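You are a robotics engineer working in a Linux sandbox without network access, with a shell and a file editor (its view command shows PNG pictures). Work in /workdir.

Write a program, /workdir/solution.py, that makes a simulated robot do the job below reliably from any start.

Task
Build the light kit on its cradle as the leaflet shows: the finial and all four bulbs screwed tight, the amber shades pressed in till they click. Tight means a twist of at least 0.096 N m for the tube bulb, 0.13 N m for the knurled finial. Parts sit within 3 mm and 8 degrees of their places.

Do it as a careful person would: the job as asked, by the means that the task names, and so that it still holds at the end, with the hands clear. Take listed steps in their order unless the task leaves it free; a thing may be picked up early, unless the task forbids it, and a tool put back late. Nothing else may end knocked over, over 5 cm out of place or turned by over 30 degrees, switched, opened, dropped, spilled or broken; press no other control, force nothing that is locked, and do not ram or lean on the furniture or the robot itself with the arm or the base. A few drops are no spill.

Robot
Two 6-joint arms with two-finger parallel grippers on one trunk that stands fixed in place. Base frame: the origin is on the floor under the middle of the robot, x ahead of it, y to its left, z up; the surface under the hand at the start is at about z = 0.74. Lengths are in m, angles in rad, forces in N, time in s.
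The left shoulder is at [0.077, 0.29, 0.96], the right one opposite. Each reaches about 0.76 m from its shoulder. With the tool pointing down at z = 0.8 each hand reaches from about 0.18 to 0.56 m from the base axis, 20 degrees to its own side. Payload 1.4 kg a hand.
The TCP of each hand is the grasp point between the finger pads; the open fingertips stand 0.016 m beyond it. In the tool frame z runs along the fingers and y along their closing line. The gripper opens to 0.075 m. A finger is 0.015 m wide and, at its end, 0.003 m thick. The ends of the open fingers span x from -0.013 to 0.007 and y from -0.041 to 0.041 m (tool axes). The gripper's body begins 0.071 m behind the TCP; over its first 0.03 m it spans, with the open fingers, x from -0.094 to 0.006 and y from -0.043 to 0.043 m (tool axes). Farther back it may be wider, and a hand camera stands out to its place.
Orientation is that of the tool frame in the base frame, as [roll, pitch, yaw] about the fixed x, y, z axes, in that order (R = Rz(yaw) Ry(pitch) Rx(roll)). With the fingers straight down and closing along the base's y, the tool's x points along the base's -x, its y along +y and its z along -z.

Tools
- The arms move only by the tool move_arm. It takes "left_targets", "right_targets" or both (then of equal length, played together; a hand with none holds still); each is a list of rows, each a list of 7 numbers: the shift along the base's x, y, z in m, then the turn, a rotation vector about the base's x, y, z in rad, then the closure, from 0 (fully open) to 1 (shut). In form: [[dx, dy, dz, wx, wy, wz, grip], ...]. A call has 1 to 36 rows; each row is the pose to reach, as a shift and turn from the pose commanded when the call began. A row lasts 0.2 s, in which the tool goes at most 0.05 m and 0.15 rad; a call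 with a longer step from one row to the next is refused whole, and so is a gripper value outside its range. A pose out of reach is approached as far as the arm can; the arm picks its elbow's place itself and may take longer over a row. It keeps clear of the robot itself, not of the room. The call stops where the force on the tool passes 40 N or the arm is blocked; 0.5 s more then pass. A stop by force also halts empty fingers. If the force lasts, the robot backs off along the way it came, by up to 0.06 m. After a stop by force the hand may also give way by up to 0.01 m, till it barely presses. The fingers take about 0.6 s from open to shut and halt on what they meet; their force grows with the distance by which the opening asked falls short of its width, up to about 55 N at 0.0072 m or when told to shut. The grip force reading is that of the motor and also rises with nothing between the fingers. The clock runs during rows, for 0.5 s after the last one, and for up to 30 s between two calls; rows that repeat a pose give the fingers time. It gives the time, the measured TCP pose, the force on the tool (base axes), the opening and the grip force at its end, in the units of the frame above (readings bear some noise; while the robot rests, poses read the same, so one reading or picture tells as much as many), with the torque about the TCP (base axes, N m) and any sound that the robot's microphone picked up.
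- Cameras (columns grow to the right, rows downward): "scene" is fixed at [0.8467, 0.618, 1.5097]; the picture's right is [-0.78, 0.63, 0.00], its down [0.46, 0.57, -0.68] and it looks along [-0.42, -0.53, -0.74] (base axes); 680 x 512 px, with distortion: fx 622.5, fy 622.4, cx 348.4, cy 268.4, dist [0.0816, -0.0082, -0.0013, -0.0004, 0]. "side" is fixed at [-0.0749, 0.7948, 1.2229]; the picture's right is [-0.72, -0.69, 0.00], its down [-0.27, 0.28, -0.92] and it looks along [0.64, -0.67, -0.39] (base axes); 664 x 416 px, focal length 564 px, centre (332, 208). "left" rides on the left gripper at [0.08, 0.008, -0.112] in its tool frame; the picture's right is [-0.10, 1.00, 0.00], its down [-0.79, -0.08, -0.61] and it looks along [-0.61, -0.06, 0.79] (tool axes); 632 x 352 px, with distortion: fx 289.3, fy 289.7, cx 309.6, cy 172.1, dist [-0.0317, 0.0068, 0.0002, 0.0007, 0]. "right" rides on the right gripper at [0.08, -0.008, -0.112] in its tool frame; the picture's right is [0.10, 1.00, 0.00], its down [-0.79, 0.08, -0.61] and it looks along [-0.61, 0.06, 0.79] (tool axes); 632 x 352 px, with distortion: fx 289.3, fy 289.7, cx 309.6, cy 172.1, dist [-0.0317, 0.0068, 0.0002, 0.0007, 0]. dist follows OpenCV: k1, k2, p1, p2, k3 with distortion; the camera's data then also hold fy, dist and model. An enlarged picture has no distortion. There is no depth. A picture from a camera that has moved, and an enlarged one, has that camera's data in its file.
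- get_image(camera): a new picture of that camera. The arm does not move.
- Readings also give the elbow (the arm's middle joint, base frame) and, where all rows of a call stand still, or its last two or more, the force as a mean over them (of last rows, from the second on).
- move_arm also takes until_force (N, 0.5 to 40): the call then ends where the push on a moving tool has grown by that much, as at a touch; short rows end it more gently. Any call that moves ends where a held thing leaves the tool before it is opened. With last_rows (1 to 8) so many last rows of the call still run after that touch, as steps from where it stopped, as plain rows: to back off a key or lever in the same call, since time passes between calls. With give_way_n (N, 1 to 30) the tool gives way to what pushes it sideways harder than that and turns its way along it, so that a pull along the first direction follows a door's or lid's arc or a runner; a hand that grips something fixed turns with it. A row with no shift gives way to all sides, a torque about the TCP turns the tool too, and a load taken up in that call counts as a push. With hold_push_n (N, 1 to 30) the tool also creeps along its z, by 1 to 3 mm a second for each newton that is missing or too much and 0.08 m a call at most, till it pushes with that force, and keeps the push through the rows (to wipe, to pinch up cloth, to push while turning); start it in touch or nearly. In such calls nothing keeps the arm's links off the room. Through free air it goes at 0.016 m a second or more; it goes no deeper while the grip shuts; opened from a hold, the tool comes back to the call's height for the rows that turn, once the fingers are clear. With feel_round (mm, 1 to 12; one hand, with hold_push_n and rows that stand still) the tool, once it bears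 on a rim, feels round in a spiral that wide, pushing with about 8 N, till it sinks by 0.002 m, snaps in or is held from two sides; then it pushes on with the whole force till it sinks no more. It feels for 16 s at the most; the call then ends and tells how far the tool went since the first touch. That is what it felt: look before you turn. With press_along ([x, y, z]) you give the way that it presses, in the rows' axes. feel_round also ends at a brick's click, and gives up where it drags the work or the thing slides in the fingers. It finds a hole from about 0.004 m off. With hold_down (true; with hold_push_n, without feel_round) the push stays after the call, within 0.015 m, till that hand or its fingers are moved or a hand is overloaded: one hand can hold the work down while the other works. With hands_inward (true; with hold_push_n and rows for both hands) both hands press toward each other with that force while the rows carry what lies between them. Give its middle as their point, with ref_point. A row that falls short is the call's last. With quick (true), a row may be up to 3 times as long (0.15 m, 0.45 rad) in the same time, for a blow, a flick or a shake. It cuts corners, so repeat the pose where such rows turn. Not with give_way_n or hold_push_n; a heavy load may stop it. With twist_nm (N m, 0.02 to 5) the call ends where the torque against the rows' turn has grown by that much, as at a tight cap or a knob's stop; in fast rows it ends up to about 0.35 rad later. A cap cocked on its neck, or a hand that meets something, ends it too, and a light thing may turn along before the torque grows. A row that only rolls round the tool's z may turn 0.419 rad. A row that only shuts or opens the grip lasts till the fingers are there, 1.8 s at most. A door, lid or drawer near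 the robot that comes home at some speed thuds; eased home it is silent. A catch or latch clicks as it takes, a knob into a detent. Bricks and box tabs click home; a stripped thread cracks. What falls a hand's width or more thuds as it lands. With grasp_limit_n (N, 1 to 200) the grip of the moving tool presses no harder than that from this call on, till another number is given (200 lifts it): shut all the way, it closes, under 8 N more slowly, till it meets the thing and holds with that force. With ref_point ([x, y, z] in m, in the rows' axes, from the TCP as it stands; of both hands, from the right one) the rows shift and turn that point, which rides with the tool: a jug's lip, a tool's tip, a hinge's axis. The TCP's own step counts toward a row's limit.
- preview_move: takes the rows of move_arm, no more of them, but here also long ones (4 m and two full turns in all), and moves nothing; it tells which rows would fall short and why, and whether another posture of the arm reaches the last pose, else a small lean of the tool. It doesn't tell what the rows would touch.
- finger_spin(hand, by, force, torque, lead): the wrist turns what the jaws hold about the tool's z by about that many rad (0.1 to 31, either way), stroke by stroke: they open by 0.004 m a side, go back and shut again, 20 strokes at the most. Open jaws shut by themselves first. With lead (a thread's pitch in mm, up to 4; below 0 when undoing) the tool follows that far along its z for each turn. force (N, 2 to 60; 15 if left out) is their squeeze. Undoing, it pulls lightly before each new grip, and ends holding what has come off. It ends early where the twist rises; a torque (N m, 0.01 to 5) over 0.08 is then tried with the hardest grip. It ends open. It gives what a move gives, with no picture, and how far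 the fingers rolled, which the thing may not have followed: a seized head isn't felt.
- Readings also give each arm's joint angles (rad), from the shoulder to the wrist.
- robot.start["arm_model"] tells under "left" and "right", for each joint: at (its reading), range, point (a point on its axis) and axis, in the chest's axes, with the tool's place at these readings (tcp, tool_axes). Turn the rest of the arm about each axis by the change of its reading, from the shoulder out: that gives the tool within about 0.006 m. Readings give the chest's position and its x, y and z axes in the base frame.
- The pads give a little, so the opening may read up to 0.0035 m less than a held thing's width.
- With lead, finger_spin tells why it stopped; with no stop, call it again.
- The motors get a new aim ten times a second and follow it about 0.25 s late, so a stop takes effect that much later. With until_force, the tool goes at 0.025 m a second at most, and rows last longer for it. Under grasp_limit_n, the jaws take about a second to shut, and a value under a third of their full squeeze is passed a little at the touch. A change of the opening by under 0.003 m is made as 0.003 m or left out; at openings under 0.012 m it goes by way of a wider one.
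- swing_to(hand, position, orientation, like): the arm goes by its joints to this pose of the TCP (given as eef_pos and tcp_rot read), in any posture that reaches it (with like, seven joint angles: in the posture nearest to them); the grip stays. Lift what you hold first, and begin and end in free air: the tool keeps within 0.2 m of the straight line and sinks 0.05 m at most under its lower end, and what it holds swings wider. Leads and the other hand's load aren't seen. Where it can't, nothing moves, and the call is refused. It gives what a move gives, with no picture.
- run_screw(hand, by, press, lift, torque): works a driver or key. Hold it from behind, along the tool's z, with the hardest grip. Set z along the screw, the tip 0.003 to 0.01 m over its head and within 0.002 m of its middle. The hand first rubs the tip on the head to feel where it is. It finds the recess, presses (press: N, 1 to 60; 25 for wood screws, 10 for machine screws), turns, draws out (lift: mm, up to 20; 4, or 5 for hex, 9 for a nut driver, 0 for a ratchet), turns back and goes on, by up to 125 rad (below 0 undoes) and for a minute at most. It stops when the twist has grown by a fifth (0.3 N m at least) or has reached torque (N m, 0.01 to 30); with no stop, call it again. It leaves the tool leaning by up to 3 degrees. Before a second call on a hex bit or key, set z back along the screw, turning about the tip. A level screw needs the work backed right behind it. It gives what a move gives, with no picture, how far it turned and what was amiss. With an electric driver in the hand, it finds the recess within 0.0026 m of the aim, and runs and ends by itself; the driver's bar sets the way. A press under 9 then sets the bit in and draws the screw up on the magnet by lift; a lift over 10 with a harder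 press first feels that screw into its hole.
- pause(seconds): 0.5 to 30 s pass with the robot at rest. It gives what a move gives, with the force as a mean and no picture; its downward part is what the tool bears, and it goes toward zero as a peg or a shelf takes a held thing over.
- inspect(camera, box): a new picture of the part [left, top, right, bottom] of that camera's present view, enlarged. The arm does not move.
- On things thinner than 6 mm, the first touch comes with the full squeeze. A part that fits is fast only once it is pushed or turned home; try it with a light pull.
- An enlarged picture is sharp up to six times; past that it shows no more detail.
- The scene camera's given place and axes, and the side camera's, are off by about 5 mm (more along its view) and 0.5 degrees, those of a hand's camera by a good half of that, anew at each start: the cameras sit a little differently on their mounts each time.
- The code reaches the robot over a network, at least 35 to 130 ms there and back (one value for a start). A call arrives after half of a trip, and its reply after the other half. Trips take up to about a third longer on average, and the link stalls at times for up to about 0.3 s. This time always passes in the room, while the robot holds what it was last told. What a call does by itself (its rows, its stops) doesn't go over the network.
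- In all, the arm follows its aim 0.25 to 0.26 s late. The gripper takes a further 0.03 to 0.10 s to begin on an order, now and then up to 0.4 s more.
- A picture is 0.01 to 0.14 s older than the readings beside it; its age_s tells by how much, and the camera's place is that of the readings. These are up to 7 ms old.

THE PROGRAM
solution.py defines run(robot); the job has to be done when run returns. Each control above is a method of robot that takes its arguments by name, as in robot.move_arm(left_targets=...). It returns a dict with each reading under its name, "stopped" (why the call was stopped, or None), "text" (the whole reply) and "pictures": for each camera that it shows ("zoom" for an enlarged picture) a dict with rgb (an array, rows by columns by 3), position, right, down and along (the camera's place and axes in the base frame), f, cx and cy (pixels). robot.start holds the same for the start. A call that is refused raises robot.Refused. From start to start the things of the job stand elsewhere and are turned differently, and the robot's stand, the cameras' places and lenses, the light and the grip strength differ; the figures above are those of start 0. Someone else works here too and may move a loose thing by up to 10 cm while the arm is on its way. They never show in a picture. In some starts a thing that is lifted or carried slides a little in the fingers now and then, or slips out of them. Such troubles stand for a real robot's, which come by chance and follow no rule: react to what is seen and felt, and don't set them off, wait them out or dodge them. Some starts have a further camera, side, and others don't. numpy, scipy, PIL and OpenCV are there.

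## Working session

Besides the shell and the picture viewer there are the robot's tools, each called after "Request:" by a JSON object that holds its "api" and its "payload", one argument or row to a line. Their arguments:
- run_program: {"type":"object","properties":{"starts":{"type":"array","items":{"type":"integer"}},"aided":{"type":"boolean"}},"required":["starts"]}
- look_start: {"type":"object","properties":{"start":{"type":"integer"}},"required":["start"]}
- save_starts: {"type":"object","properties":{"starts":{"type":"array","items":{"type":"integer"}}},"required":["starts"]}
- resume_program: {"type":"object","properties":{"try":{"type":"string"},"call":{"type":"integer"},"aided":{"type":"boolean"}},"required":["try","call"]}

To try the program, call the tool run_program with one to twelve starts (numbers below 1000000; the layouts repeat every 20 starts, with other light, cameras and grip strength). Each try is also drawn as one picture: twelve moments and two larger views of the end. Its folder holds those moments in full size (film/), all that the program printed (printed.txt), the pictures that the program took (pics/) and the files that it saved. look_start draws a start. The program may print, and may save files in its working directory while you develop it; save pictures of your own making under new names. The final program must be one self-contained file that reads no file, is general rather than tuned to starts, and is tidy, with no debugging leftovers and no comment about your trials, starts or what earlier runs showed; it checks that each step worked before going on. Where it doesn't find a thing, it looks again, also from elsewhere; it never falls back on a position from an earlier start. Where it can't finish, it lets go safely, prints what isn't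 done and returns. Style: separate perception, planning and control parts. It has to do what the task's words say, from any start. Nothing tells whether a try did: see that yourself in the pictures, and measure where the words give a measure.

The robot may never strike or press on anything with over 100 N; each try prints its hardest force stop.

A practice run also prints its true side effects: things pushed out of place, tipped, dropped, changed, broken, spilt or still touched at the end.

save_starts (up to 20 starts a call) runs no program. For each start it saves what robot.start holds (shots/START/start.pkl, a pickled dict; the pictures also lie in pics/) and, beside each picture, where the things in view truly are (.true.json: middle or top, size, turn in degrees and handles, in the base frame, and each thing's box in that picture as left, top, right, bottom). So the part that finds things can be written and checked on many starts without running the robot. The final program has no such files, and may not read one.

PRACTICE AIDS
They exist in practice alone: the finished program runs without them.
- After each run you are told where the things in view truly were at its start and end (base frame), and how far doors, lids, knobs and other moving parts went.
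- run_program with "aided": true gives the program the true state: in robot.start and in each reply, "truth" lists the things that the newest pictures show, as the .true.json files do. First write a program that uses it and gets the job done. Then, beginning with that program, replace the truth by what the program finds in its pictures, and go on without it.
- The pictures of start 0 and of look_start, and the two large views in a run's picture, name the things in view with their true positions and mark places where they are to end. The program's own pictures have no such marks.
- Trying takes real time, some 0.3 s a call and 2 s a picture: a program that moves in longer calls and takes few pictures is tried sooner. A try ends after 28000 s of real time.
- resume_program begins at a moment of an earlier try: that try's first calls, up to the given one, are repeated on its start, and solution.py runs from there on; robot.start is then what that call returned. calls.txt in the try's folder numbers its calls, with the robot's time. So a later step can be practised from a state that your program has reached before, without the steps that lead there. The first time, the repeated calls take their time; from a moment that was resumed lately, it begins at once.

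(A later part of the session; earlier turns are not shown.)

```bash
cd /workdir; cat dev/s6_control.py dev/s7_job.py
```

```text
# ============================================================================
# Control
# ============================================================================


class Setback(Exception):
    """A step went wrong in a way that another attempt may mend."""


class Hand:
    """Moves one hand to true poses in the kit's frame."""
    FREE = np.zeros(3)
    ROWS = 24       # in one call, so that it turns by less than half a turn

    def __init__(self, robot, scene, name):
        self.robot, self.scene, self.name, self.arm = robot, scene, name, scene.arms[name]
        self.closure, self.reply = 0.0, robot.start
        self.part = None                # what it carries
        self.load = self.FREE           # the force on the tool for which the present command allows
        self.shortfall = np.zeros(6)    # how much further it was told to go than it went

    @property
    def pose(self):
        return self.arm.tool.pose

    @property
    def twist(self):
        """The torque, in N m, with which the hand turns something clockwise as seen from above."""
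        return self.reply[self.name + "_ft_torque"][2]

    @property
    def heard(self):
        return str(self.reply.get("heard", ""))

    def send(self, shifts, **options):
        """Plays rows of six numbers with the present grip; tells why they were stopped, or None."""
        rows, before = [[*map(float, shift), self.closure] for shift in shifts], self.arm.joints.reading
        self.reply = self.robot.move_arm(**{self.name + "_targets": rows}, **options)
        self.scene.read(self.reply)
        self.shortfall = self.shortfall + shifts[-1] - gap(before, self.arm.joints.reading)
        stop = self.reply["stopped"]
        DEV.moved(self, rows, options)  # DEV
        if stop:
            self.load, self.shortfall = self.FREE, np.zeros(6)
        if self.part and ("left the tool" in (stop or "") or self.arm.opening < self.part.shape.radius / 2):
            raise Setback(f"the {self.part.kind} left the fingers")
        return stop

    def follow(self, poses, loads=None, **options):
        """Goes through poses, one a row, bearing a force at each; tells why it was stopped, or None."""
        loads = np.broadcast_to(self.FREE if loads is None else loads, (len(poses), 3))
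        poses = within_limits(self.arm, poses)
        commands = self.arm.commands_for(np.concatenate([[self.pose], poses]), np.vstack([self.load, loads]))
        self.load = loads[-1]
        for first in range(0, len(poses), self.ROWS):
            stop = self.send([gap(commands[first], T) for T in commands[first + 1:first + 1 + self.ROWS]], **options)
            if stop:
                return stop
        return None

    def glide(self, goal, **options):
        """Goes straight to a pose."""
        return self.follow(pace([self.pose, goal], 0.015, 0.1), **options)

    def travel(self, goal):
        """Goes to a pose over everything that stands in between."""
        points = hand_points(self.arm.opening)
        if self.part:
            points = np.vstack([points, carry(inv(self.pose), self.part.points)])
        relief = Relief(self.scene.without(self.part), 15 * MM)
        relief.top = np.maximum(relief.top, max((SHAPES[kind].height for kind in self.scene.missing()), default=TABLE))
        stop = self.follow(pace(plan_route(self.pose, goal, points, relief), 0.03, 0.12))
        if stop:
            raise Setback(f"the {self.name} hand was {stop}")

    def settle(self, goal, sideways, upward):
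        """Corrects the soft arm's place till it is near enough to a pose; fails if something is in its way."""
        self.shortfall = np.zeros(6)
        for _ in range(6):
            error = gap(self.pose, goal)
            if norm(error[:2]) < sideways and abs(error[2]) < upward and norm(error[3:5]) < 1.2 * DEG:
                return
            if norm(self.shortfall[:3]) > 30 * MM:
                break
            self.glide(goal)
        error = gap(self.pose, goal)
        DEV.say('unsettled', error * 1000, self.shortfall * 1000)  # DEV
        if norm(error[:2]) > sideways + 2 * MM or abs(error[2]) > upward + 3 * MM:
            self.ease()
            raise Setback(f"the {self.name} hand doesn't get to its place")

    def ease(self):
        """Takes back the part of its last commands that the hand couldn't follow."""
        rows = 1 + int(max(norm(self.shortfall[:3]) / 0.03, norm(self.shortfall[3:]) / 0.1))
        self.send(np.outer(np.arange(1, rows + 1) / rows, -self.shortfall))
        self.shortfall = np.zeros(6)

    def lower(self, goal):
        """Goes down to a pose, or till the hand meets something."""
        for _ in range(4):
            height, self.shortfall = self.pose[2, 3], np.zeros(6)
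            if not self.glide(goal, until_force=4) and self.shortfall[2] < -3 * MM:
                self.shortfall *= (0, 0, 0.7, 0, 0, 0)
                self.ease()
            if self.pose[2, 3] < goal[2, 3] + 7 * MM or self.pose[2, 3] > height - MM:
                return

    def press(self, force):
        """Pushes down on what it holds, up to a force in N, and lets up again, without leaving its place.

        The push leans a little with the fingers, which spares the soft wrist.
        """
        outward = unit((self.pose[:3, 3] - self.arm.shoulder) * (1, 1, 0))
        way = UP - 0.45 * (self.pose[:3, 2] @ outward) * outward
        levels = np.arange(force, 0, -0.5)
        commands = self.arm.commands_for(np.array([self.pose] * len(levels)), np.outer(levels, way))
        peak = next(level for level, T in zip(levels, commands) if norm(gap(commands[-1], T)[:3]) < 0.19)
        shares = np.r_[np.linspace(0, 1, 14)[1:], 1, np.linspace(1, 0, 10)]
        DEV.say('press', peak)  # DEV
        self.follow(np.array([self.pose] * len(shares)), np.outer(shares * peak, way))

    def screw_poses(self, place, angles):
        """The poses that follow the thread of a place clockwise by some angles."""
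        drops = np.outer(angles * THREADS[place.kind][0] / (2 * np.pi), UP)
        return shifted(hinge(place.foot, -np.outer(angles, UP)) @ self.pose, -drops)

    def turn_screw(self, place, last_yaw, push=0.0):
        """Turns what it holds clockwise as far as a yaw, pushing with some N; tells whether it met resistance."""
        angle = yaw_of(self.pose) - last_yaw
        poses = self.screw_poses(place, np.linspace(0, angle, 2 + int(abs(angle) / 0.125))[1:])
        stop = self.follow(poses, push * UP, twist_nm=0.14)
        if push and not stop:
            self.follow(self.pose[None])
        return bool(stop) or self.twist > 0.14

    def tighten(self, place, last_yaw):
        """Turns on in small steps till the twist is well over what is tight; gives the highest twist felt."""
        highest = 0
        for _ in range(14):
            if highest > THREADS[place.kind][1] + 0.2 or yaw_of(self.pose) < last_yaw - 5 * DEG:
                break
            self.follow(self.screw_poses(place, np.array([3, 3]) * DEG))
            highest = max(highest, self.twist)
            print('%.2f' % self.twist, end=' ')  # DEV
        return highest

    def set_opening(self, width):
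        """Sets the opening for the next move."""
        self.closure = float(np.clip(1 - width / 0.075, 0, 1))

    def open(self, width):
        self.part = None
        self.set_opening(width)
        self.send(np.zeros((1, 6)))

    def holds(self, kind):
        """Whether the opening is that of fingers shut on a part of some kind."""
        return self.closure == 1 and -7 * MM < self.arm.opening - 2 * SHAPES[kind].radius < 2 * MM

    def squeeze(self, kind):
        self.closure = 1.0
        self.send(np.zeros((1, 6)), grasp_limit_n=GRIPS[kind].force)
        if not self.holds(kind):
            raise Setback(f"the fingers missed the {kind}")


# ============================================================================
# The job
# ============================================================================


class Job:
    """Takes the steps of the leaflet one by one, checks each, and mends what goes wrong."""
    ATTEMPTS = 7
    PARKING = dict(left=(0.27, 0.48, 1.02), right=(0.27, -0.42, 1.02))     # in the base frame
    SURVEY = np.array([(x, y, 0) for x in (-0.1, 0.03) for y in (0, 0.22, -0.22)])

    def __init__(self, robot):
        self.robot, self.scene = robot, Scene(robot)
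        self.hands = {name: Hand(robot, self.scene, name) for name in self.scene.arms}
        self.hand = None            # the one at work
        self.calibrated = []
        self.todo = leaflet()
        self.setbacks = 0           # at the present place
        self.origin = None          # where the carried part was taken

    # ---- getting to know the scene

    def park(self, hand):
        hand.travel(self.scene.base.pose @ pose(hand_axes(0, 0), self.PARKING[hand.name]))

    def use(self, arm):
        """Puts an arm to work, and the other one out of its way."""
        if self.hand is not self.hands[arm.name]:
            self.hand = self.hands[arm.name]
            self.park(next(hand for hand in self.hands.values() if hand is not self.hand))
        if self.scene.things and arm not in self.calibrated:
            self.calibrate(arm)

    def calibrate(self, arm):
        """Learns how an arm, its fingers and its camera differ from their readings."""
        views = [viewpoint(arm, np.zeros(3), swing) for swing in (0, 0.6, -0.6)]
        for index, view in enumerate(view for view in views if view is not None):
            self.hand.travel(view)
            self.scene.look(arm, self.scene.things[0])
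            for width in (0.022, 0.045, 0.075) * (index == 0):
                self.hand.open(width)
                self.scene.look_at_fingers(arm)
        self.calibrated.append(arm)
        DEV.say('mount', gap(arm.given_mount, arm.camera.local) * 1000)  # DEV

    def watch(self, spot, swing=0.0):
        """Brings a hand's camera over a spot; tells whether one gets there."""
        for arm in sorted(self.scene.arms.values(), key=lambda a: not self.hand or a is not self.hand.arm):
            if viewpoint(arm, spot, swing) is not None:
                self.use(arm)
                self.hand.travel(viewpoint(arm, spot, swing))
                return True
        return False

    def find_kit(self):
        for swing, side in itertools.product((0, 0.5), (0.15, -0.15, 0.45, -0.45)):
            if self.watch(np.array([0, side, 0]), swing) and self.scene.find_kit(self.hand.arm):
                return
        raise Setback("the kit isn't to be seen")

    def find_parts(self):
        """Looks round till all parts are accounted for."""
        for swing, spot in itertools.product((0, 0.6, -0.6), [*self.scene.lost, *self.SURVEY]):
            if self.scene.missing() and self.watch(spot, swing):
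                self.scene.discover(self.hand.arm, GROUND if swing else (BOARD.min(0), BOARD.max(0)))
        self.scene.lost = []
        DEV.missing(self)  # DEV

    # ---- bringing a part to its place

    def grip(self, part, plan, look):
        """Closes the fingers round a part; `look` finds it anew and tells whether it is there."""
        hand = self.hand

        def grasp(rise):
            return shifted(grasp_pose(part.kind, plan.height, plan.take_yaw, plan.lean), part.foot + UP * rise)

        def check():
            if not look(hand.arm, part):
                self.scene.forget(part)
                raise Setback(f"the {part.kind} isn't where it was")
            DEV.tell('seen', part)  # DEV

        above = approach_rise(part.kind, plan.height)
        hand.set_opening(open_width(part.kind))
        hand.travel(grasp(above))
        check()
        if self.scene.missing() and not self.setbacks:
            raise Setback("a part has been moved")
        hand.settle(grasp(above), 3 * MM, 6 * MM)
        hand.glide(grasp(7 * MM), until_force=8)
        check()
        DEV.say('line', gap(hand.pose, grasp(7 * MM)) * 1000)  # DEV
        if norm(gap(hand.pose, grasp(7 * MM))[:3]) > 12 * MM:
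            raise Setback(f"the {hand.name} hand is off its line")
        hand.settle(grasp(0), 1.5 * MM, 1.5 * MM)
        hand.squeeze(part.kind)

    def take(self, part, plan):
        hand = self.hand
        self.grip(part, plan, self.scene.look_at_standing)
        self.origin = spare_place(part.kind, part.foot.copy())
        self.scene.attach(hand.arm, part, plan.height)
        hand.part = part
        hand.glide(shifted(hand.pose, UP * 40 * MM))
        self.check_hold(plan)

    def check_hold(self, plan):
        """Looks at the carried part; fails if it is gone or has slid too far."""
        hand, part = self.hand, self.hand.part
        seen = self.scene.look_at_held(hand.arm, part)
        DEV.tell('held', part)  # DEV
        slide = carry(inv(part.pose), hand.pose[:3, 3])[2] - grasp_pose(part.kind, plan.height, 0, plan.lean)[2, 3]
        if slide > 6 * MM:
            raise Setback(f"the {part.kind} slid in the fingers")

    def insert(self, place, lean, yaw):
        """Carries the part over a place and lowers it there, looking before each narrow passage."""
        hand, part = self.hand, self.hand.part

        def at(height):
            return holding_pose(part, place.at(height), yaw, lean)

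        hand.travel(at(place.entries[0] + 15 * MM))
        for entry, floor in zip(place.entries, [*place.entries[1:] + 15 * MM, place.rest]):
            for _ in range(5):
                for rise, sideways in ((10 * MM, 2 * MM), (5 * MM, 0.9 * MM)):
                    self.scene.look_at_held(hand.arm, part)
                    hand.settle(at(entry + rise), sideways, 3 * MM)
                DEV.tell('over', part)  # DEV
                hand.lower(at(floor - 6 * MM))
                DEV.tell('down', part)  # DEV
                if abs(part.foot[2] - floor) < 3.5 * MM or floor > part.foot[2] > place.rest:
                    break
                hand.glide(at(entry + 10 * MM))
            else:
                raise Setback(f"the {part.kind} doesn't go down onto the {place.name}")

    def release(self, place):
        """Lets go of the carried part, backs off, and checks that it sits at a place."""
        hand, part = self.hand, self.hand.part
        hand.open(open_width(part.kind))
        part.put(pose(p=place.at(place.rest)), spread((0.5, 0.5, 1.5), 0.5))
        hand.glide(shifted(hand.pose, UP * 25 * MM))
        self.scene.look_at_mounted(hand.arm, part)
        DEV.tell('released', part)  # DEV
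        if part.foot[2] > place.rest + 2.5 * MM:
            raise Setback(f"the {part.kind} sits too high")

    def supply(self, place):
        """Brings a loose part to its place, if need be by way of a spot where the other arm takes over."""
        for _ in range(2):
            found = plan_supply(self.scene, place, self.hand.arm)
            if not found:
                raise Setback(f"no {place.kind} is within reach")
            part, goal, plan = found
            DEV.plan(part, goal, plan)  # DEV
            self.use(plan.arm)
            self.take(part, plan)
            screwed = goal is place and place.kind in THREADS
            self.insert(goal, plan.lean, plan.sweep[1] if screwed else plan.put_yaw)
            if screwed:
                self.hand.turn_screw(place, plan.sweep[0], push=2)
            self.release(goal)
            if goal is place:
                place.part, part.mounted = part, True
                return
        raise Setback(f"the {place.kind} didn't get to its place")

    # ---- making it fast

    def regrip(self, place):
        """Grips the part at a place in the way that is best for working on it; gives that plan."""
        plan = plan_work(self.scene, place, self.hand.arm)
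        if not plan:
            raise Setback(f"the {place.name} is out of reach")
        DEV.plan(place.part, place, plan)  # DEV
        self.use(plan.arm)
        self.grip(place.part, plan, self.scene.look_at_mounted)
        return plan

    def screw_down(self, place):
        """Turns a threaded part, stroke by stroke, till it is both down and tight."""
        plan, part = self.regrip(place), place.part
        hand, (pitch, tight) = self.hand, THREADS[place.kind]

        def grasp(yaw):
            return shifted(grasp_pose(part.kind, plan.height, yaw, plan.lean), part.foot)

        turns = 2 + 1.5 * (part.foot[2] - place.foot[2]) / pitch
        for _ in range(2 + int(2 * np.pi * turns / np.ptp(plan.sweep))):
            twist = hand.tighten(place, plan.sweep[0]) if hand.turn_screw(place, plan.sweep[0]) else 0
            DEV.say('stroke', (plan.sweep[1] - yaw_of(hand.pose)) // DEG, 'twist %.2f %.2f' % (hand.twist, twist), 'w %.1f' % (hand.arm.opening * 1000), end=' ')  # DEV
            hand.open(open_width(part.kind))
            part.put(pose(p=place.at(part.foot[2])), spread((0.2, 0.2, 1.5), 0.3))
            hand.follow(grasp(np.linspace(yaw_of(hand.pose), plan.sweep[1], 3 + int(np.ptp(plan.sweep) / 0.13))[1:]))
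            self.scene.look(hand.arm, part)
            print('z %.1f sup %.2f' % (part.foot[2] * 1000, part.support))  # DEV
            if twist > tight + 0.1 and part.foot[2] < place.foot[2] + 1.2 * MM:
                return
            hand.settle(grasp(plan.sweep[1]), 1.5 * MM, 2 * MM)
            hand.squeeze(part.kind)
        raise Setback(f"the {place.name} doesn't get tight")

    def press_home(self, place):
        """Presses a shade into its cup, harder each time, till it clicks."""
        self.regrip(place)
        hand, clicked = self.hand, False
        for force in (24, 30, 36):
            hand.press(force)
            clicked = "snap" in hand.heard or "click" in hand.heard
            if clicked:
                break
        hand.open(open_width(place.kind))
        hand.glide(shifted(hand.pose, UP * 25 * MM))
        self.scene.look_at_mounted(hand.arm, place.part)
        DEV.tell('pressed', place.part)  # DEV
        if not clicked:
            raise Setback(f"the {place.name} doesn't click")

    # ---- the whole

    def recover(self):
        """Gets the hand empty and clear after a setback."""
        hand = self.hand
        if hand.part and hand.holds(hand.part.kind):
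            self.insert(self.origin, lean_of(hand.pose), yaw_of(hand.pose))
            self.release(self.origin)
            return
        if hand.part:
            self.scene.forget(hand.part)
        hand.open(min(max(hand.arm.opening + 2 * FINGER_ROOM, 0.03), 0.075) if hand.closure == 1 else hand.arm.opening)
        hand.glide(shifted(hand.pose, UP * 40 * MM))

    def fill(self, place):
        if not self.scene.things:
            self.find_kit()
        if self.scene.missing():
            self.find_parts()
        if place not in self.todo: raise Setback('skipped')  # DEV
        if place.part not in self.scene.things:
            self.supply(place)
        if place.kind in THREADS:
            self.screw_down(place)
        elif place.kind == "shade":
            self.press_home(place)

    def attempt(self, step, *arguments):
        """Takes a step; tells whether it went well."""
        try:
            step(*arguments)
            return True
        except (Setback, self.robot.Refused) as trouble:
            print("Setback:", trouble)
            return False

    def work(self):
        while self.todo and self.setbacks < self.ATTEMPTS:
            if self.attempt(self.fill, self.todo[0]):
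                print("Done:", self.todo.pop(0).name)
                self.setbacks = 0
                DEV.save(self)  # DEV
                if DEV.enough(self): return  # DEV
            else:
                self.setbacks += 1
                DEV.setback(self)  # DEV
                any(self.attempt(self.recover) for _ in range(3))
        for hand in self.hands.values():
            self.attempt(self.park, hand)
        print("Not done: " + ", ".join(place.name for place in self.todo) if self.todo else "The light kit is built.")


def run(robot):
    return DEV.run(robot)  # DEV
    Job(robot).work()
```

```bash
cd /workdir; cat dev/devkit.py dev/build.py dev/cfg.py dev/ed.py dev/rp.py dev/t.py dev/show.py dev/lg.sh
```

```text
import pickle, os, sys, time, json
np.set_printoptions(precision=2, suppress=True, linewidth=170)
class Proxy:
    def __init__(s, robot): s._r = robot; s.start = robot.start; s.Refused = robot.Refused; s.calls = 0; s.truth = dict(robot.start).get('truth'); s.time = robot.start['time']
    def __getattr__(s, name):
        f = getattr(s._r, name)
        def call(**kw):
            r = f(**kw); s.calls += 1
            if r.get('truth') is not None: s.truth = r['truth']
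            s.time = r.get('time', s.time)
            return r
        return call
class Dev:
    robot = None; n = 0; verbose = 1; images = True; log = []
    def wrap(s, robot): s.robot = Proxy(robot); return s.robot
    def say(s, *a, **k): print('[%d %.0fs]' % (s.robot.calls, s.robot.time), *a, flush=True, **k)
    stop_after = None; resume = None
    skip = False
    def missing(s, job):
        s.say('missing', job.scene.missing())
        if s.skip:
            for kind in job.scene.missing():
                print('Setback SKIP', kind); s.robot.get_image(camera='scene')
                PARTS[kind] -= 1; job.todo.remove([p for p in job.todo if p.kind == kind][-1])
            if s.skip == job.todo[0].name: pass
    def setback(s, job): s.save(job, 'setback')
    def enough(s, job): return s.stop_after and s.stop_after not in [p.name for p in job.todo]
    def plan(s, part, goal, p): s.say('PLAN', s.describe(part, goal, p))
    def describe(s, part, goal, p):
        ends = [p.hold.tool(T, spin) for T, spin in ((part.pose, p.take_spin), (goal.home, p.put_spin))]
        return '%s %s %s%s c%.2f h%.0f l%.0f b%.0f %s %s' % (goal.name + (str((goal.foot * 1000).round()) + str(goal.home[:3, 2].round(1)) if goal.name == 'board' else ''), p.arm.name, (part.foot[:2] * 1000).round(), '' if part.axis[2] > .99 else part.axis.round(2), p.cost, p.hold.height * 1000, p.hold.lean / DEG, p.hold.setback * 1000,
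            ' '.join('%.0f/%.0f' % (yaw_of(T) / DEG, np.arctan2(-T[2, 0], -T[2, 2]) / DEG) for T in ends), (np.array(p.sweep) / DEG).round())
    def run(s, robot):
        robot = s.wrap(robot); out = sys.stdout; sys.stdout = open('log.txt', 'w', buffering=1)
        try:
            if s.resume:
                start = os.getcwd().split('_start')[-1]
                job = s.load(s.resume.replace('#', start))
            else: job = Job(robot)
            job.work()
        except Exception:
            import traceback; print('Setback CRASH', traceback.format_exc())
        finally:
            sys.stdout = out; L = open('log.txt').read().split('\n')
            print('%d calls %.0f s;' % (robot.calls, robot.time), sum(l.startswith('Done') for l in L), 'done;', *[l[:100] for l in L if 'Setback' in l][:8], L[-2][:100])
    def looked(s, scene, arm, sights, confirmed, part=None):
        s.n += 1
        allm = np.concatenate([[0.], *confirmed.values()])
        low = ['%s%.2f' % (getattr(b, 'kind', 'tool'), np.mean(m)) for b, m in confirmed.items() if len(m) >= 15 and np.mean(m) < 0.25 and getattr(b, 'kind', '') in PARTS and not b.mounted]
        if s.verbose and (low or s.verbose > 1): s.say('look', s.n, arm.name, '%d pts %.2f' % (len(allm), allm.mean()), *low)
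        with open('looks.pkl', 'ab') as f:
            pickle.dump(dict(n=s.n, arm=arm.name, calls=[g.view.call for g in sights], cam=arm.camera.pose, board=scene.board.pose, things=[(t.kind, t.pose, t.parent is not None, t.support) for t in scene.things], hands=[(a.tool.pose, a.opening) for a in scene.arms.values()], part=scene.things.index(part) if part in scene.things else None), f)
        if not s.images: return
        ims = []
        for g in sights:
            v = g.view; v.pose = g.camera.pose; o = g.predict(v); im = v.rgb.astype(np.uint8).copy()
            for p in o.pixels: cv2.circle(im, tuple(np.round(p * 16).astype(int).tolist()), 14, (255, 0, 0), -1, cv2.LINE_AA, 4)
            ims.append(cv2.resize(im, (632, 352)))
        cv2.imwrite('look%03d.jpg' % s.n, np.hstack(ims)[:, :, ::-1], [cv2.IMWRITE_JPEG_QUALITY, 88])
    def moved(s, hand, rows, options):
        r = hand.reply; h = hand.name
        if s.verbose > 1 or r['stopped'] or 'reach' in r['text'] or 'heard' in r:
            extra = [l for l in r['text'].split('\n') if not l.startswith(('left_', 'right_', 'time', 'chest', 'left joints', 'right joints'))]
            s.say(h[0], len(rows), 'rows', hand.pose[:3, 3] * 1000, 'F', np.array(r[h + '_contact_force']), 'T', np.array(r[h + '_ft_torque']), 'w %.1f g %.0f' % (r[h + '_grip_width'] * 1000, r[h + '_gripper_force']), options or '', *[e[:150] for e in extra])
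    def sought(s, part, scores, slight, motions):
        if scores.max() > 1.1 * scores[slight].max(initial=0) + 0.03: s.say('JUMP', part.kind, '%.2f>%.2f' % (scores.max(), scores[slight].max()), gap(part.pose, motions[scores.argmax()] @ part.pose) * 1000)
    def confirmed(s, view, guess, shifts, scores):
        s.say('confirm', guess.kind, '%.2f %.2f' % (s.coarse, scores.max()), ((guess.foot + shifts[scores.argmax(), :3, 3]) * 1000).round())
    def tell(s, tag, part):
        s.say(tag, '#%d' % s.n, part.kind, (part.foot * 1000).round(1), 'tilt', (part.axis[:2] / DEG).round(1), 'sup %.2f' % part.support)
    def save(s, obj, tag=''):
        class P(pickle.Pickler):
            def persistent_id(p, o):
                if isinstance(o, type) and globals().get(o.__name__) is o: return ('cls', o.__name__)
                if isinstance(o, Shape): return ('shape', [k for k, v in SHAPES.items() if v is o][0])
                if o is s.robot: return ('robot', '')
                if isinstance(o, dict) and 'pictures' in o and 'text' in o: return ('reply', {k: v for k, v in o.items() if k != 'pictures'})
        with open('ck%04d.pkl' % s.robot.calls, 'wb') as f: P(f).dump((obj, s.robot.calls, s.n))
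        s.say('checkpoint', tag)
    def load(s, path):
        class U(pickle.Unpickler):
            def persistent_load(u, pid): return {'cls': lambda n: globals()[n], 'shape': lambda n: SHAPES[n], 'robot': lambda n: s.robot, 'reply': lambda d: d}[pid[0]](pid[1])
        obj, calls, s.n = U(open(path, 'rb')).load()
        if s.robot: s.robot.calls = calls
        return obj
DEV = Dev()
def nominal(scene):
    c = np.array([.523, .16]); parts = {}
    def add(k, x, y, z=0.):
        t = scene.add(k, pose(p=(x - c[0], y - c[1], z)), spread((1, 1, .1), .1)); parts.setdefault(k, []).append(t)
    add('cap', .383, .16); add('neck', .383, .228); add('pin', .383, .228); add('finial', .383, .092)
    for x in (.503, .593):
        for y in (-.11, -.02): add('cup', x, y)
    for y in (.296, .354, .412, .47): add('sleeve', .413, y); add('peg', .413, y)
    for y in (.035, -.028, -.091, -.154): add('bulb', .413, y, .003); add('holder', .413, y)
    for x in (.498, .593):
        for y in (.335, .43): add('shade', x, y)
    return parts
import glob,sys,re,os
os.chdir(os.path.dirname(os.path.abspath(__file__)))
def build(extra=None,final=False,out='../solution.py'):
    src=''.join(open(f).read() for f in sorted(glob.glob('s[0-9]_*.py')))
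    if final: src=''.join(l for l in src.splitlines(True) if not l.rstrip().endswith('# DEV'))
    for e in extra or []: src+='\n\n'+open(e).read()
    open(out,'w').write(src.rstrip()+'\n')
if __name__=='__main__':
    a=sys.argv[1:]
    build(['devkit.py'],out='lib.py')
    if a==['final']: build(final=True)
    elif a: build(['devkit.py']+[x for x in a if x!='dev'])
def work(self):
    rng=np.random.default_rng(int(os.getcwd().split('_start')[-1]))
    self.find_kit(); self.find_parts(); sc=self.scene
    chosen=[]
    for kind,n in (('shade',1),('finial',1),('bulb',2),('sleeve',2),('neck',1),('cap',1),('cup',1)):
        ps=[t for t in sc.things if t.kind==kind]; chosen+=[ps[i] for i in rng.permutation(len(ps))[:n]]
    for part in chosen:
        try:
            site=standing_site(sc,part)
            plans=[p for a in sc.arms.values() if (p:=plan_transfer(a,site,site))]
            plan=min(plans,key=lambda p:p.cost+(p.arm is not self.hand.arm)); self.use(plan.arm); self.setbacks=1
            self.grip(part,plan,sc.look_at_standing); hand=self.hand
            h=rng.uniform(.02,.11); start=hand.pose
            way=unit(-part.foot*(1,1,0))*max(0,h-.06)*1.5
            rows=pace([start,shifted(start,UP*min(h,.06)),shifted(start,UP*h+way)],.03,.1)
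            hand.follow(rows[:-1]) if len(rows)>1 else None
            hand.set_opening(open_width(part.kind)); hand.follow(np.array([rows[-1],shifted(rows[-1],UP*.02+unit(way)*.02)]))
            DEV.say('DROP',part.kind,(part.foot*1000).round(),round(h*1000))
            sc.things.remove(part); hand.glide(shifted(hand.pose,UP*.05))
        except Setback as e:
            print('Setback',e); self.attempt(self.recover)
    DEV.save(self)
    for spot in self.SURVEY:
        if self.watch(spot): sc.look(self.hand.arm); DEV.say('survey',DEV.n)
    for hand in self.hands.values(): self.park(hand)
    DEV.save(self)
    self.robot.get_image(camera='scene'); self.robot.pause(seconds=10); self.robot.get_image(camera='scene')
Job.work=work
F=dict(a='s1_base.py',m='s2_models.py',v='s3_vision.py',b='s4_belief.py',p='s5_plan.py',c='s6_control.py',j='s7_job.py',k='devkit.py')
def sub(key, old, new):
    path='/workdir/dev/'+F[key]; s=open(path).read(); assert s.count(old)==1, (path, s.count(old), old); open(path,'w').write(s.replace(old,new))
def cut(key, start, end, new):
    """replace from start up to (not including) end"""
    path='/workdir/dev/'+F[key]; s=open(path).read(); assert s.count(start)==1, (path, s.count(start), start)
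    i=s.index(start); j=s.index(end,i+1) if end else len(s); open(path,'w').write(s[:i]+new+s[j:])
"""offline replay of looks"""
from lib import *
import glob
def looks(run):
    out=[]
    with open(f'/workdir/runs/{run}/looks.pkl','rb') as f:
        while True:
            try: out.append(pickle.load(f))
            except EOFError: return out
@functools.cache
def pics(run):
    calls=[int(l.split()[0]) for l in open(f'/workdir/runs/{run}/calls.txt') if l[0].isdigit() and l.split()[3] in('get_image','inspect')]
    files=sorted((f for f in glob.glob(f'/workdir/runs/{run}/pics/*.png') if not f.split('/')[-1].startswith('000')),key=lambda f:int(f.split('/')[-1].split('_')[0]))
    return dict(zip(calls[::-1],files[::-1]))
def view_of(run,call,cam=None,first=0):
    p=pics(run)[call]
    d=json.load(open(p[:-4]+'.json')); d['rgb']=cv2.imread(p)[:,:,::-1]; v=View(d)
    if cam is not None: v.pose=cam
    return v
def world(L):
    solids=[Solid(k,T) for k,T,_,_ in L['things']]; covers=[hand_cover(*h) for h in L['hands']]
    return solids,Board(L['board']),lambda v,p:np.any([c(v,p) for c in covers],0)
from rp import *
ims=[]
for st in map(int,sys.argv[1:]):
    run=f'024_start{st}'; Ls=looks(run); ns=[int(l.split()[-1]) for l in open(f'../runs/{run}/log.txt') if 'survey' in l]
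    for n in ns[:3]:
        L=[l for l in Ls if l['n']==n][0]; v=view_of(run,L['calls'][0],L['cam']); solids,board,hid=world(L)
        mask=open_parts(v,solids,hid); fg=strange_parts(v,board,mask); im=(v.rgb*(.35+.65*fg*mask)[...,None]).astype(np.uint8).copy(); txt=[]; t0=time.time()
        for kind in ('neck','finial','sleeve','bulb','shade','cup'):
            P,S=scan(v,mask,fg,kind,rest_poses(SHAPES[kind],True),GROUND,board.level); mid=carry(P,UP*SHAPES[kind].height/2); r=[]
            for k in range(3):
                i=S.argmax(); so=Solid(kind,P[i]); r.append('%.2f%s'%(S[i],'ULD'[1-round(P[i][2,2])]))
                if S[i]>.25:
                    for p in predict_outline(v,[so],[so],board,spacing=3).pixels: cv2.circle(im,tuple(p.round().astype(int).tolist()),0,(255,0,0),-1)
                    cv2.putText(im,'%s%.0f'%(kind[:2],S[i]*100),tuple((v.project(so.middle)+(10,len(txt)*9-25)).astype(int).tolist()),0,.4,(0,255,0),1)
                S[norm(mid-mid[i])<1.2*SHAPES[kind].radius]=0
            txt.append(kind+' '+' '.join(r))
        print(st,n,' | '.join(txt),'%.0fs'%(time.time()-t0),flush=True); ims.append(im)
cv2.imwrite(f'../tmp/b{sys.argv[1]}.png',np.hstack(ims)[:,:,::-1])
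import sys,cv2,numpy as np
ims=[]; half=False
for a in sys.argv[1:]:
    if a=='-z': half=True
    elif 'start' in a: d=a
    else: ims.append(cv2.imread(f'/workdir/runs/{d}/look{int(a):03d}.jpg'))
if half:
    ims=[i[:,-632:] for i in ims]; ims+=[ims[0]*0]*(len(ims)%2); ims=[np.hstack(ims[k:k+2]) for k in range(0,len(ims),2)]
im=np.vstack([i if i.shape[1]>700 else np.hstack([i,i*0]) for i in ims])
cv2.imwrite('/workdir/tmp/a.png',cv2.resize(im,None,fx=.8,fy=.8,interpolation=cv2.INTER_AREA))
#!/bin/bash
# lg.sh RUN : compact log
sed -e 's/ rows \[/ r [/' -e "s/{'until_force': [0-9]*} stopped in row \([0-9]*\).*/UF\1/" -e "s/{'twist_nm': [0-9.]*} stopped in row \([0-9]*\).*/TW\1/" -e 's/  */ /g' -e 's/\[ /[/g' -e 's/0000000000000001//' /workdir/runs/$1/log.txt | grep -v -e checkpoint | cut -c1-${2:-170}
```

View /workdir/tmp/a.png

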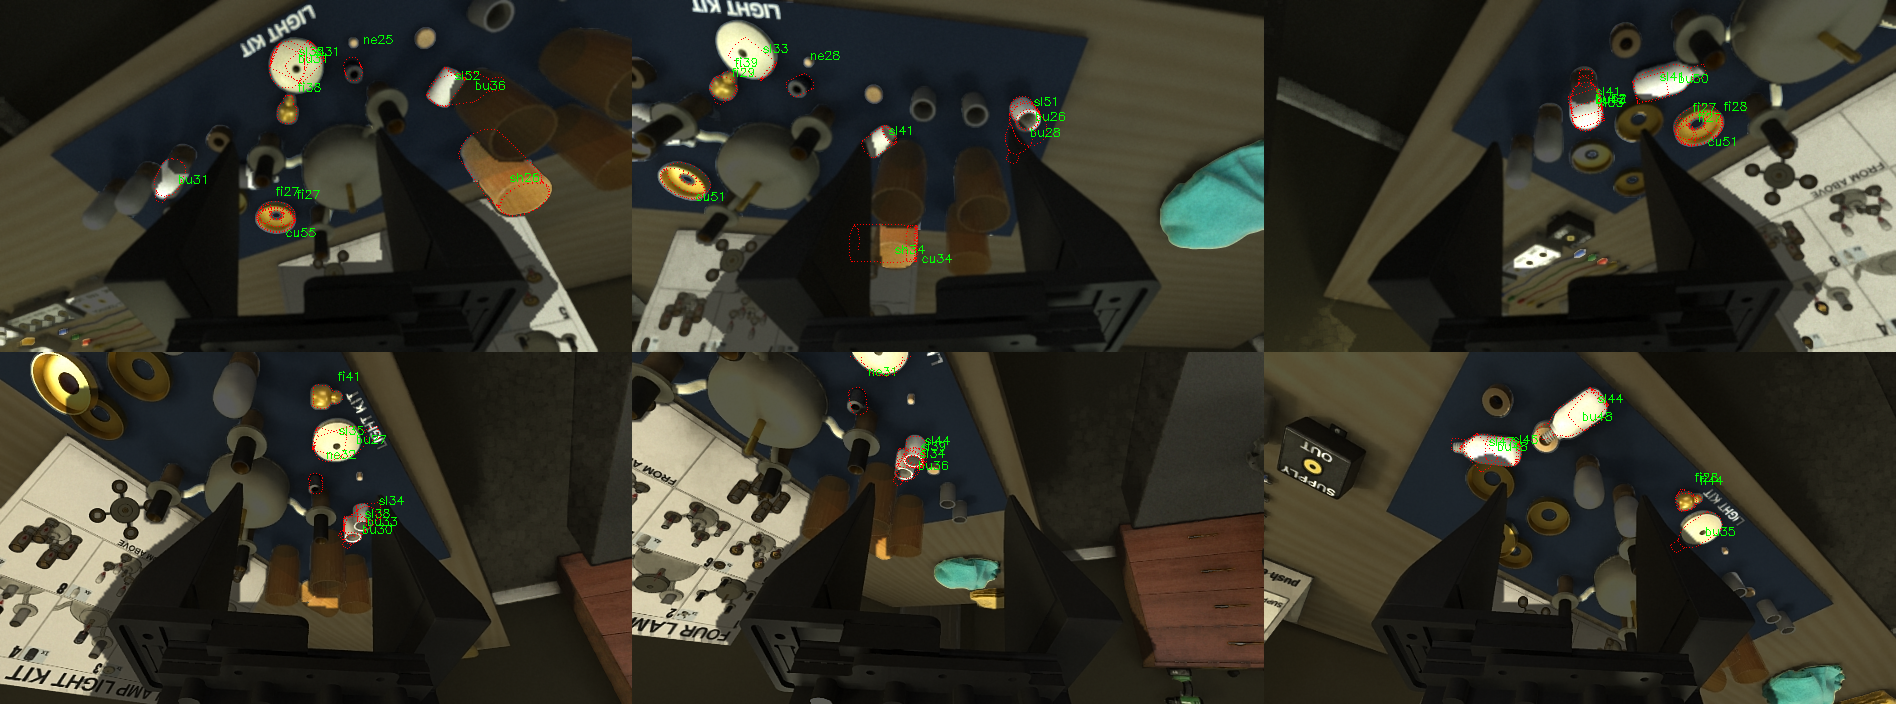

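```bash
cd /workdir; cat dev/dry.py; ls runs; ls runs/024_start0 | head -30; df -h . | tail -1
```

```text
from lib import *
import time
class R: pass
def fresh(st):
    r=R(); r.start=pickle.load(open(f'../shots/{st}/start.pkl','rb'))
    sc=Scene(r); sc.base.put(pose(p=(-.523,-.16,-.749)),Scene.FIXED)
    for k,p in KIT: sc.add(k,pose(p=p),Scene.FIXED).mounted=True
    nominal(sc); return sc
def fill(sc,place,active,say=True):
    hops=[]
    for _ in range(4):
        t=time.time(); f=plan_supply(sc,place,active,3*MM) or plan_supply(sc,place,active,MM)
        if not f: return hops+['NONE %.0fs'%(time.time()-t)],active
        part,goal,p=f; active=p.arm; hops.append(DEV.describe(*f)+' %.1fs'%(time.time()-t))
        part.put(goal.home,Scene.FIXED)
        if goal is place:
            part.mounted=True; place.part=part
            if place.kind in THREADS or place.kind=='shade': hops.append('work '+DEV.describe(part,place,plan_work(sc,place,active,3*MM)).split(' c')[-1])
            break
    return hops,active
if __name__=='__main__':
  for st in map(int,sys.argv[1:]):
    sc=fresh(st); active=sc.arms['left']
    for place in leaflet():
        hops,active=fill(sc,place,active); print(' | '.join(hops))
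002_start1
003_start0
004_start13
004_start3
004_start5
005_start0
005_start1
005_start4
006_start0
006_start1
007_start0
008_start0
009_start0
009_start7
010_start7
011_start0
012_start7
013_start7
014_start7
015_start0
016_start1
016_start3
017_start0
018_start0
019_start10
019_start11
019_start2
019_start6
019_start8
019_start9
020_start12
020_start14
020_start15
020_start16
021_start12
021_start15
021_start17
022_start15
022_start17
022_start18
023_start1
023_start15
023_start17
023_start18
023_start19
023_start7
024_start0
024_start2
024_start4
024_start5
024_start6
024_start9
calls.txt
ck0170.pkl
ck0184.pkl
film
film.png
log.txt
look001.jpg
look002.jpg
look003.jpg
look004.jpg
look005.jpg
look006.jpg
look007.jpg
look008.jpg
look009.jpg
look010.jpg
look011.jpg
look012.jpg
look013.jpg
look014.jpg
look015.jpg
look016.jpg
look017.jpg
look018.jpg
look019.jpg
look020.jpg
look021.jpg
look022.jpg
look023.jpg
look024.jpg
/dev/vda        252G  3.8G   78G   5% /
```

```bash
cd /workdir; for s in 1 7 15 17 18 19; do echo "== $s"; grep -n -B2 -e Setback -e JUMP runs/023_start$s/log.txt | grep -v checkpoint | sed 's/  */ /g' | cut -c1-190 | head -36; done
```

```text
== 1
177-[482 576s] l 1 rows [-75.69 -72.63 77.77] F [-1.3 1.2 -0.4] T [-0.01 -0.02 0.02] w 25.1 g 15 {'until_force': 4} stopped in row 1 (left hand): the force on the tool changed by as much as 
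178-[482 576s] down #104 sleeve [-74.8 -73.2 49.7] tilt [ 0.2 -0. ] sup 0.71
179:[485 578s] JUMP sleeve 0.24>0.14 [0. 0. 2. 0. 0. 0.]
--
250-[739 975s] line [-2.15 1.92 -2.8 4.48 8.21 -0.66]
251-[746 982s] held #150 bulb [-113.3 -186.2 36. ] tilt [ 1. -0.5] sup 0.53
252:[748 988s] JUMP bulb 0.28>0.16 [ 0.67 3.45 -4.07 68.64 -12.75 0.42]
--
290-[879 1166s] seen #170 bulb [-109.6 -124.9 3.6] tilt [ 0.1 -0.1] sup 0.48
291-[879 1166s] line [ 0.43 0.83 -2.01 4.28 -1.03 10.97]
292:[883 1172s] JUMP bulb 0.16>0.09 [ 1.16 -4.5 -2.74 -101.25 -26.72 1.04]
--
356-[1084 1438s] held #206 shade [-29.4 174.4 31.9] tilt [0.9 0.2] sup 0.83
357-[1085 1442s] l 14 rows [-33.16 126.95 230.27] F [1.2 0.1 0.7] T [ 0.01 0.04 -0.01] w 0.0 g 44 stopped in row 6 (left hand): the held thing left the tool; the commanded pose is now the me
358:Setback: the shade left the fingers
== 7
110-[279 370s] audit holder [-107.86 -255.84 -0.01] sup 0.12 score 0.09
111-[279 370s] seen #65 cup [ -19.9 -270. 0.2] tilt [-0. 0.1] sup 0.76
112:[282 374s] JUMP cup 0.37>0.20 [-1. -3. 0. 0. 0. 0.]
--
142-[369 464s] released #85 cup [ -22.4 -156.9 -0.5] tilt [ 0.2 -0.2] sup 0.75
143-[369 464s] PLAN near left cup left [ -22. -157.] c0.60 0.008 [ 20. -20. -10. -120. 95.]
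144:[372 474s] JUMP cup 0.28>0.19 [ 0. -2. 0. 0. 0. 0.]
145-[373 474s] seen #86 cup [ -22.1 -159.1 -0.1] tilt [ 0. -0.1] sup 0.71
146:[376 478s] JUMP cup 0.23>0.17 [2. 0. 0. 0. 0. 0.]
--
149-[383 483s] held #88 cup [ -26. -157.4 30.5] tilt [ 1.7 -1.2] sup 0.63
150-[386 488s] look 89 left 1544 pts 0.49 cup0.11
151:[389 490s] JUMP cup 0.25>0.20 [ 0. 0. -3. 0. 0. 0.]
--
155-[393 496s] l 1 rows [-76.92 75.71 67.36] F [-1. -0.8 1.3] T [ 0. -0.01 -0.01] w 56.4 g 16 {'until_force': 4} stopped in row 1 (left hand): the force on the tool changed by as much as was
156-[393 496s] down #90 cup [-73.4 75. 50. ] tilt [ 0.1 -0. ] sup 0.11
157:[395 498s] JUMP cup 0.18>0.11 [-0.04 0.01 -3. 0. 0. 0. ]
158-[396 498s] look 91 left 1645 pts 0.54 cup0.12
159:[398 499s] JUMP cup 0.24>0.14 [-0. 0. -3. 0. 0. 0.]
--
201-Done: near right sleeve
203:Setback: no sleeve is within reach
205:Setback: no sleeve is within reach
207:Setback: no sleeve is within reach
209:Setback: no sleeve is within reach
211:Setback: no sleeve is within reach
213:Setback: no sleeve is within reach
== 15
176-[495 597s] line [-0.12 -0.25 -1.87 1.84 -1.55 -1.6 ]
177-[500 602s] held #107 sleeve [-114. 192.4 34.8] tilt [-0.6 0.2] sup 0.69
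178:[502 605s] JUMP sleeve 0.17>0.01 [ 2.25 -0.42 -4.73 -12.36 -68.71 0.07]
--
248-[783 1028s] line [ 0.87 0.3 -2.74 1.01 5. 1.34]
249-[791 1035s] held #149 bulb [-111.9 -186.6 40. ] tilt [ 0.5 -0.2] sup 0.54
250:[793 1041s] JUMP bulb 0.27>0.17 [ 0.65 3.64 -3.76 68.76 -12.1 0. ]
251:[796 1043s] JUMP bulb 0.14>0.07 [ 0.87 5.37 -3.63 103.29 -17.23 -1.02]
--
271-[875 1180s] seen #161 bulb [-109.5 -125.4 3.5] tilt [ 0.1 -0.1] sup 0.45
272-[875 1180s] line [ 1.37 0.06 -0.29 -4.88 -6.39 6.84]
273:[880 1187s] JUMP bulb 0.17>0.12 [ 1.26 -4.86 -2.95 -101.26 -26.7 0.64]
--
316-[1029 1412s] line [-1.77 -2.96 -1.46 -0.64 2.04 -5.76]
317-[1038 1420s] held #187 shade [ 61.8 268.1 29.9] tilt [1.4 0.2] sup 0.87
318:[1040 1423s] JUMP shade 0.28>0.19 [ 0.05 -0.04 -3. 0. 0. 0. ]
319-[1048 1429s] over #189 shade [ 74.7 73.4 152.7] tilt [-0.4 0.2] sup 0.73
320-[1051 1435s] down #189 shade [73.5 74.6 69.3] tilt [0.1 0. ] sup 0.73
321:[1054 1435s] JUMP shade 0.30>0.25 [-0.02 0.01 -3. 0. 0. 0. ]
--
329-[1077 1456s] l 2 rows [ 77.72 73.84 137.89] F [ 1.3 0.4 -0.5] T [ 0.02 0. -0.03] w 56.8 g 41 {'until_force': 4} stopped in row 2 (left hand): the force on the tool changed by as much as 
330-[1077 1456s] down #193 shade [79.4 73.9 61.7] tilt [-1.1 0. ] sup 0.54
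331:[1082 1459s] JUMP shade 0.30>0.24 [-0.05 -0. -3. 0. 0. 0. ]
== 17
263-[776 1054s] line [-0.72 1.57 -3.69 7.35 2.8 4.07]
264-[781 1059s] held #157 bulb [-110.9 -186.7 36.1] tilt [ 0.5 -0.7] sup 0.44
265:[783 1065s] JUMP bulb 0.12>0.03 [ -0.02 0.21 -14. 0. 0. 0. ]
--
287-[873 1229s] seen #170 bulb [-110. -124.4 3.5] tilt [ 0.1 -0. ] sup 0.46
288-[873 1229s] line [-0.06 0.11 -1.87 -0.44 -1.69 7.9 ]
289:[877 1234s] JUMP bulb 0.14>0.07 [ 0.78 -2.99 -1.84 -67.44 -18.05 0.7 ]
--
312-[969 1395s] held #184 shade [ 62. 268.3 28. ] tilt [0.9 1.1] sup 0.89
313-[970 1398s] l 16 rows [ 68.17 230.1 210.47] F [-0.9 0.2 -0.3] T [ 0.03 0.01 -0.01] w 26.8 g 0 stopped in row 5 (left hand): the held thing left the tool; the commanded pose is now the me
314:Setback: the shade left the fingers
--
400-[1198 1640s] held #232 shade [ 63.9 176.3 29.8] tilt [0.5 0. ] sup 0.48
401-[1203 1647s] unsettled [-13.34 -2.64 -16.64 -10.08 82. -10.63] [-25.46 -7.58 -37.3 -19.99 162.77 -26.51]
402:Setback: the left hand doesn't get to its place
--
408-[1223 1664s] over #237 shade [ 70.3 176.3 7. ] tilt [-0.4 -0.1] sup 0.29
409-[1225 1666s] down #237 shade [ 69.8 174.9 -2.5] tilt [-0.5 0.3] sup 0.29
410:[1228 1668s] JUMP shade 0.12>0.08 [ 0. 0. 22.5 0. 0. 0. ]
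--
413-[1229 1668s] PLAN near left shade left [ 69. 176.] c0.57 0.078 [ 35. -5. -10. -95. 65.]
414-[1232 1671s] look 239 left 988 pts 0.52 shade0.18
415:Setback: the shade isn't where it was
--
440-[1290 1768s] confirm shade 0.10 0.11 [ 31. -375. -9.]
441-[1290 1768s] missing ['shade']
442:Setback SKIP shade
443:Setback CRASH Traceback (most recent call last):
== 18
122-[343 420s] audit cup [ 70.33 -180.08 0.08] sup 0.12 score -0.02
123-[344 420s] audit cup [ 70.29 -270.14 0.1 ] sup 0.09 score -0.03
124:Setback: the cup isn't where it was
--
130-[350 425s] missing []
131-[350 425s] PLAN near right cup right [ 71. -272.] c0.41 0.008 [ 30. 20. 45. 0. 100.]
132:[352 430s] JUMP cup 0.30>0.00 [-2. -7. 0. 0. 0. 0.]
--
135-[357 433s] line [ 1.56 1.2 0.45 2.53 -4.49 5.7 ]
136-[360 440s] r 5 rows [ 62.97 -279.18 52.95] F [-1.9 -0.5 -0.6] T [ 0.03 -0.03 -0.05] w 25.9 g 0 stopped in row 5 (right hand): the held thing left the tool; the commanded pose is now the 
137:Setback: the cup left the fingers
--
141-[365 444s] missing []
142-[365 444s] PLAN near right cup right [ 66. -275.] c0.41 0.008 [ 30. 25. 45. 0. 100.]
143:[367 448s] JUMP cup 0.37>0.27 [-2. -2. 0. 0. 0. 0.]
--
157-[396 475s] line [-3.39 -2.15 -3.41 -2.93 10.09 -1.57]
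158-[399 482s] r 5 rows [ 62.49 -187.53 49.91] F [-1.6 0.2 0.4] T [-0.01 -0.03 -0.02] w 25.1 g 0 stopped in row 5 (right hand): the held thing left the tool; the commanded pose is now the me
159:Setback: the cup left the fingers
--
224-Done: near right sleeve
226:Setback: no sleeve is within reach
228:Setback: no sleeve is within reach
230:Setback: no sleeve is within reach
232:Setback: no sleeve is within reach
234:Setback: no sleeve is within reach
236:Setback: no sleeve is within reach
238:Setback: no sleeve is within reach
== 19
97-[263 371s] PLAN far right cup left [ -20. -180.] c1.25 0.008 [ 35. 5. -20. -65. -15.]
98:Setback: the cup isn't where it was
--
257-[786 1067s] line [-0.5 3.88 -9.99 14. 13.42 6.57]
258-[793 1074s] held #156 bulb [-111.1 -185.8 37.5] tilt [ 0.2 -0.6] sup 0.53
259:[795 1080s] JUMP bulb 0.21>0.13 [ 0.31 1.63 -1.94 34.33 -6.31 0.14]
260:[800 1084s] JUMP bulb 0.11>0.04 [ 0.56 3.25 -2.91 68.81 -11.81 -0.17]
--
281-[882 1228s] seen #168 bulb [-109.4 -126.2 3.6] tilt [ 0.1 -0.1] sup 0.49
282-[882 1228s] line [ 0.43 1.74 -0.12 1.08 2.8 3.39]
283:[887 1234s] JUMP bulb 0.13>0.07 [ 1.19 -4.67 -2.76 -101.29 -26.54 1.12]
284-[888 1234s] held #169 bulb [-113.4 -124.4 38.2] tilt [0.2 1.7] sup 0.36
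285:[891 1243s] JUMP bulb 0.16>0.10 [-0.86 3.17 -2.82 67.52 17.73 -0.72]
--
345-[1101 1513s] over #205 shade [74.8 74.9 64.9] tilt [-0.1 0. ] sup 0.82
346-[1105 1517s] down #205 shade [74.7 73.8 57.8] tilt [-0.1 0.2] sup 0.82
347:Setback: the shade doesn't go down onto the far left shade
--
352-[1119 1530s] released #208 shade [-24.9 270.5 0.2] tilt [0. 0.1] sup 0.45
353-[1119 1530s] PLAN far left shade left [-25. 270.] c0.81 0.078 [ 40. 15. -25. -50. -20.]
354:[1121 1534s] JUMP shade 0.32>0.16 [4. 0. 0. 0. 0. 0.]
```

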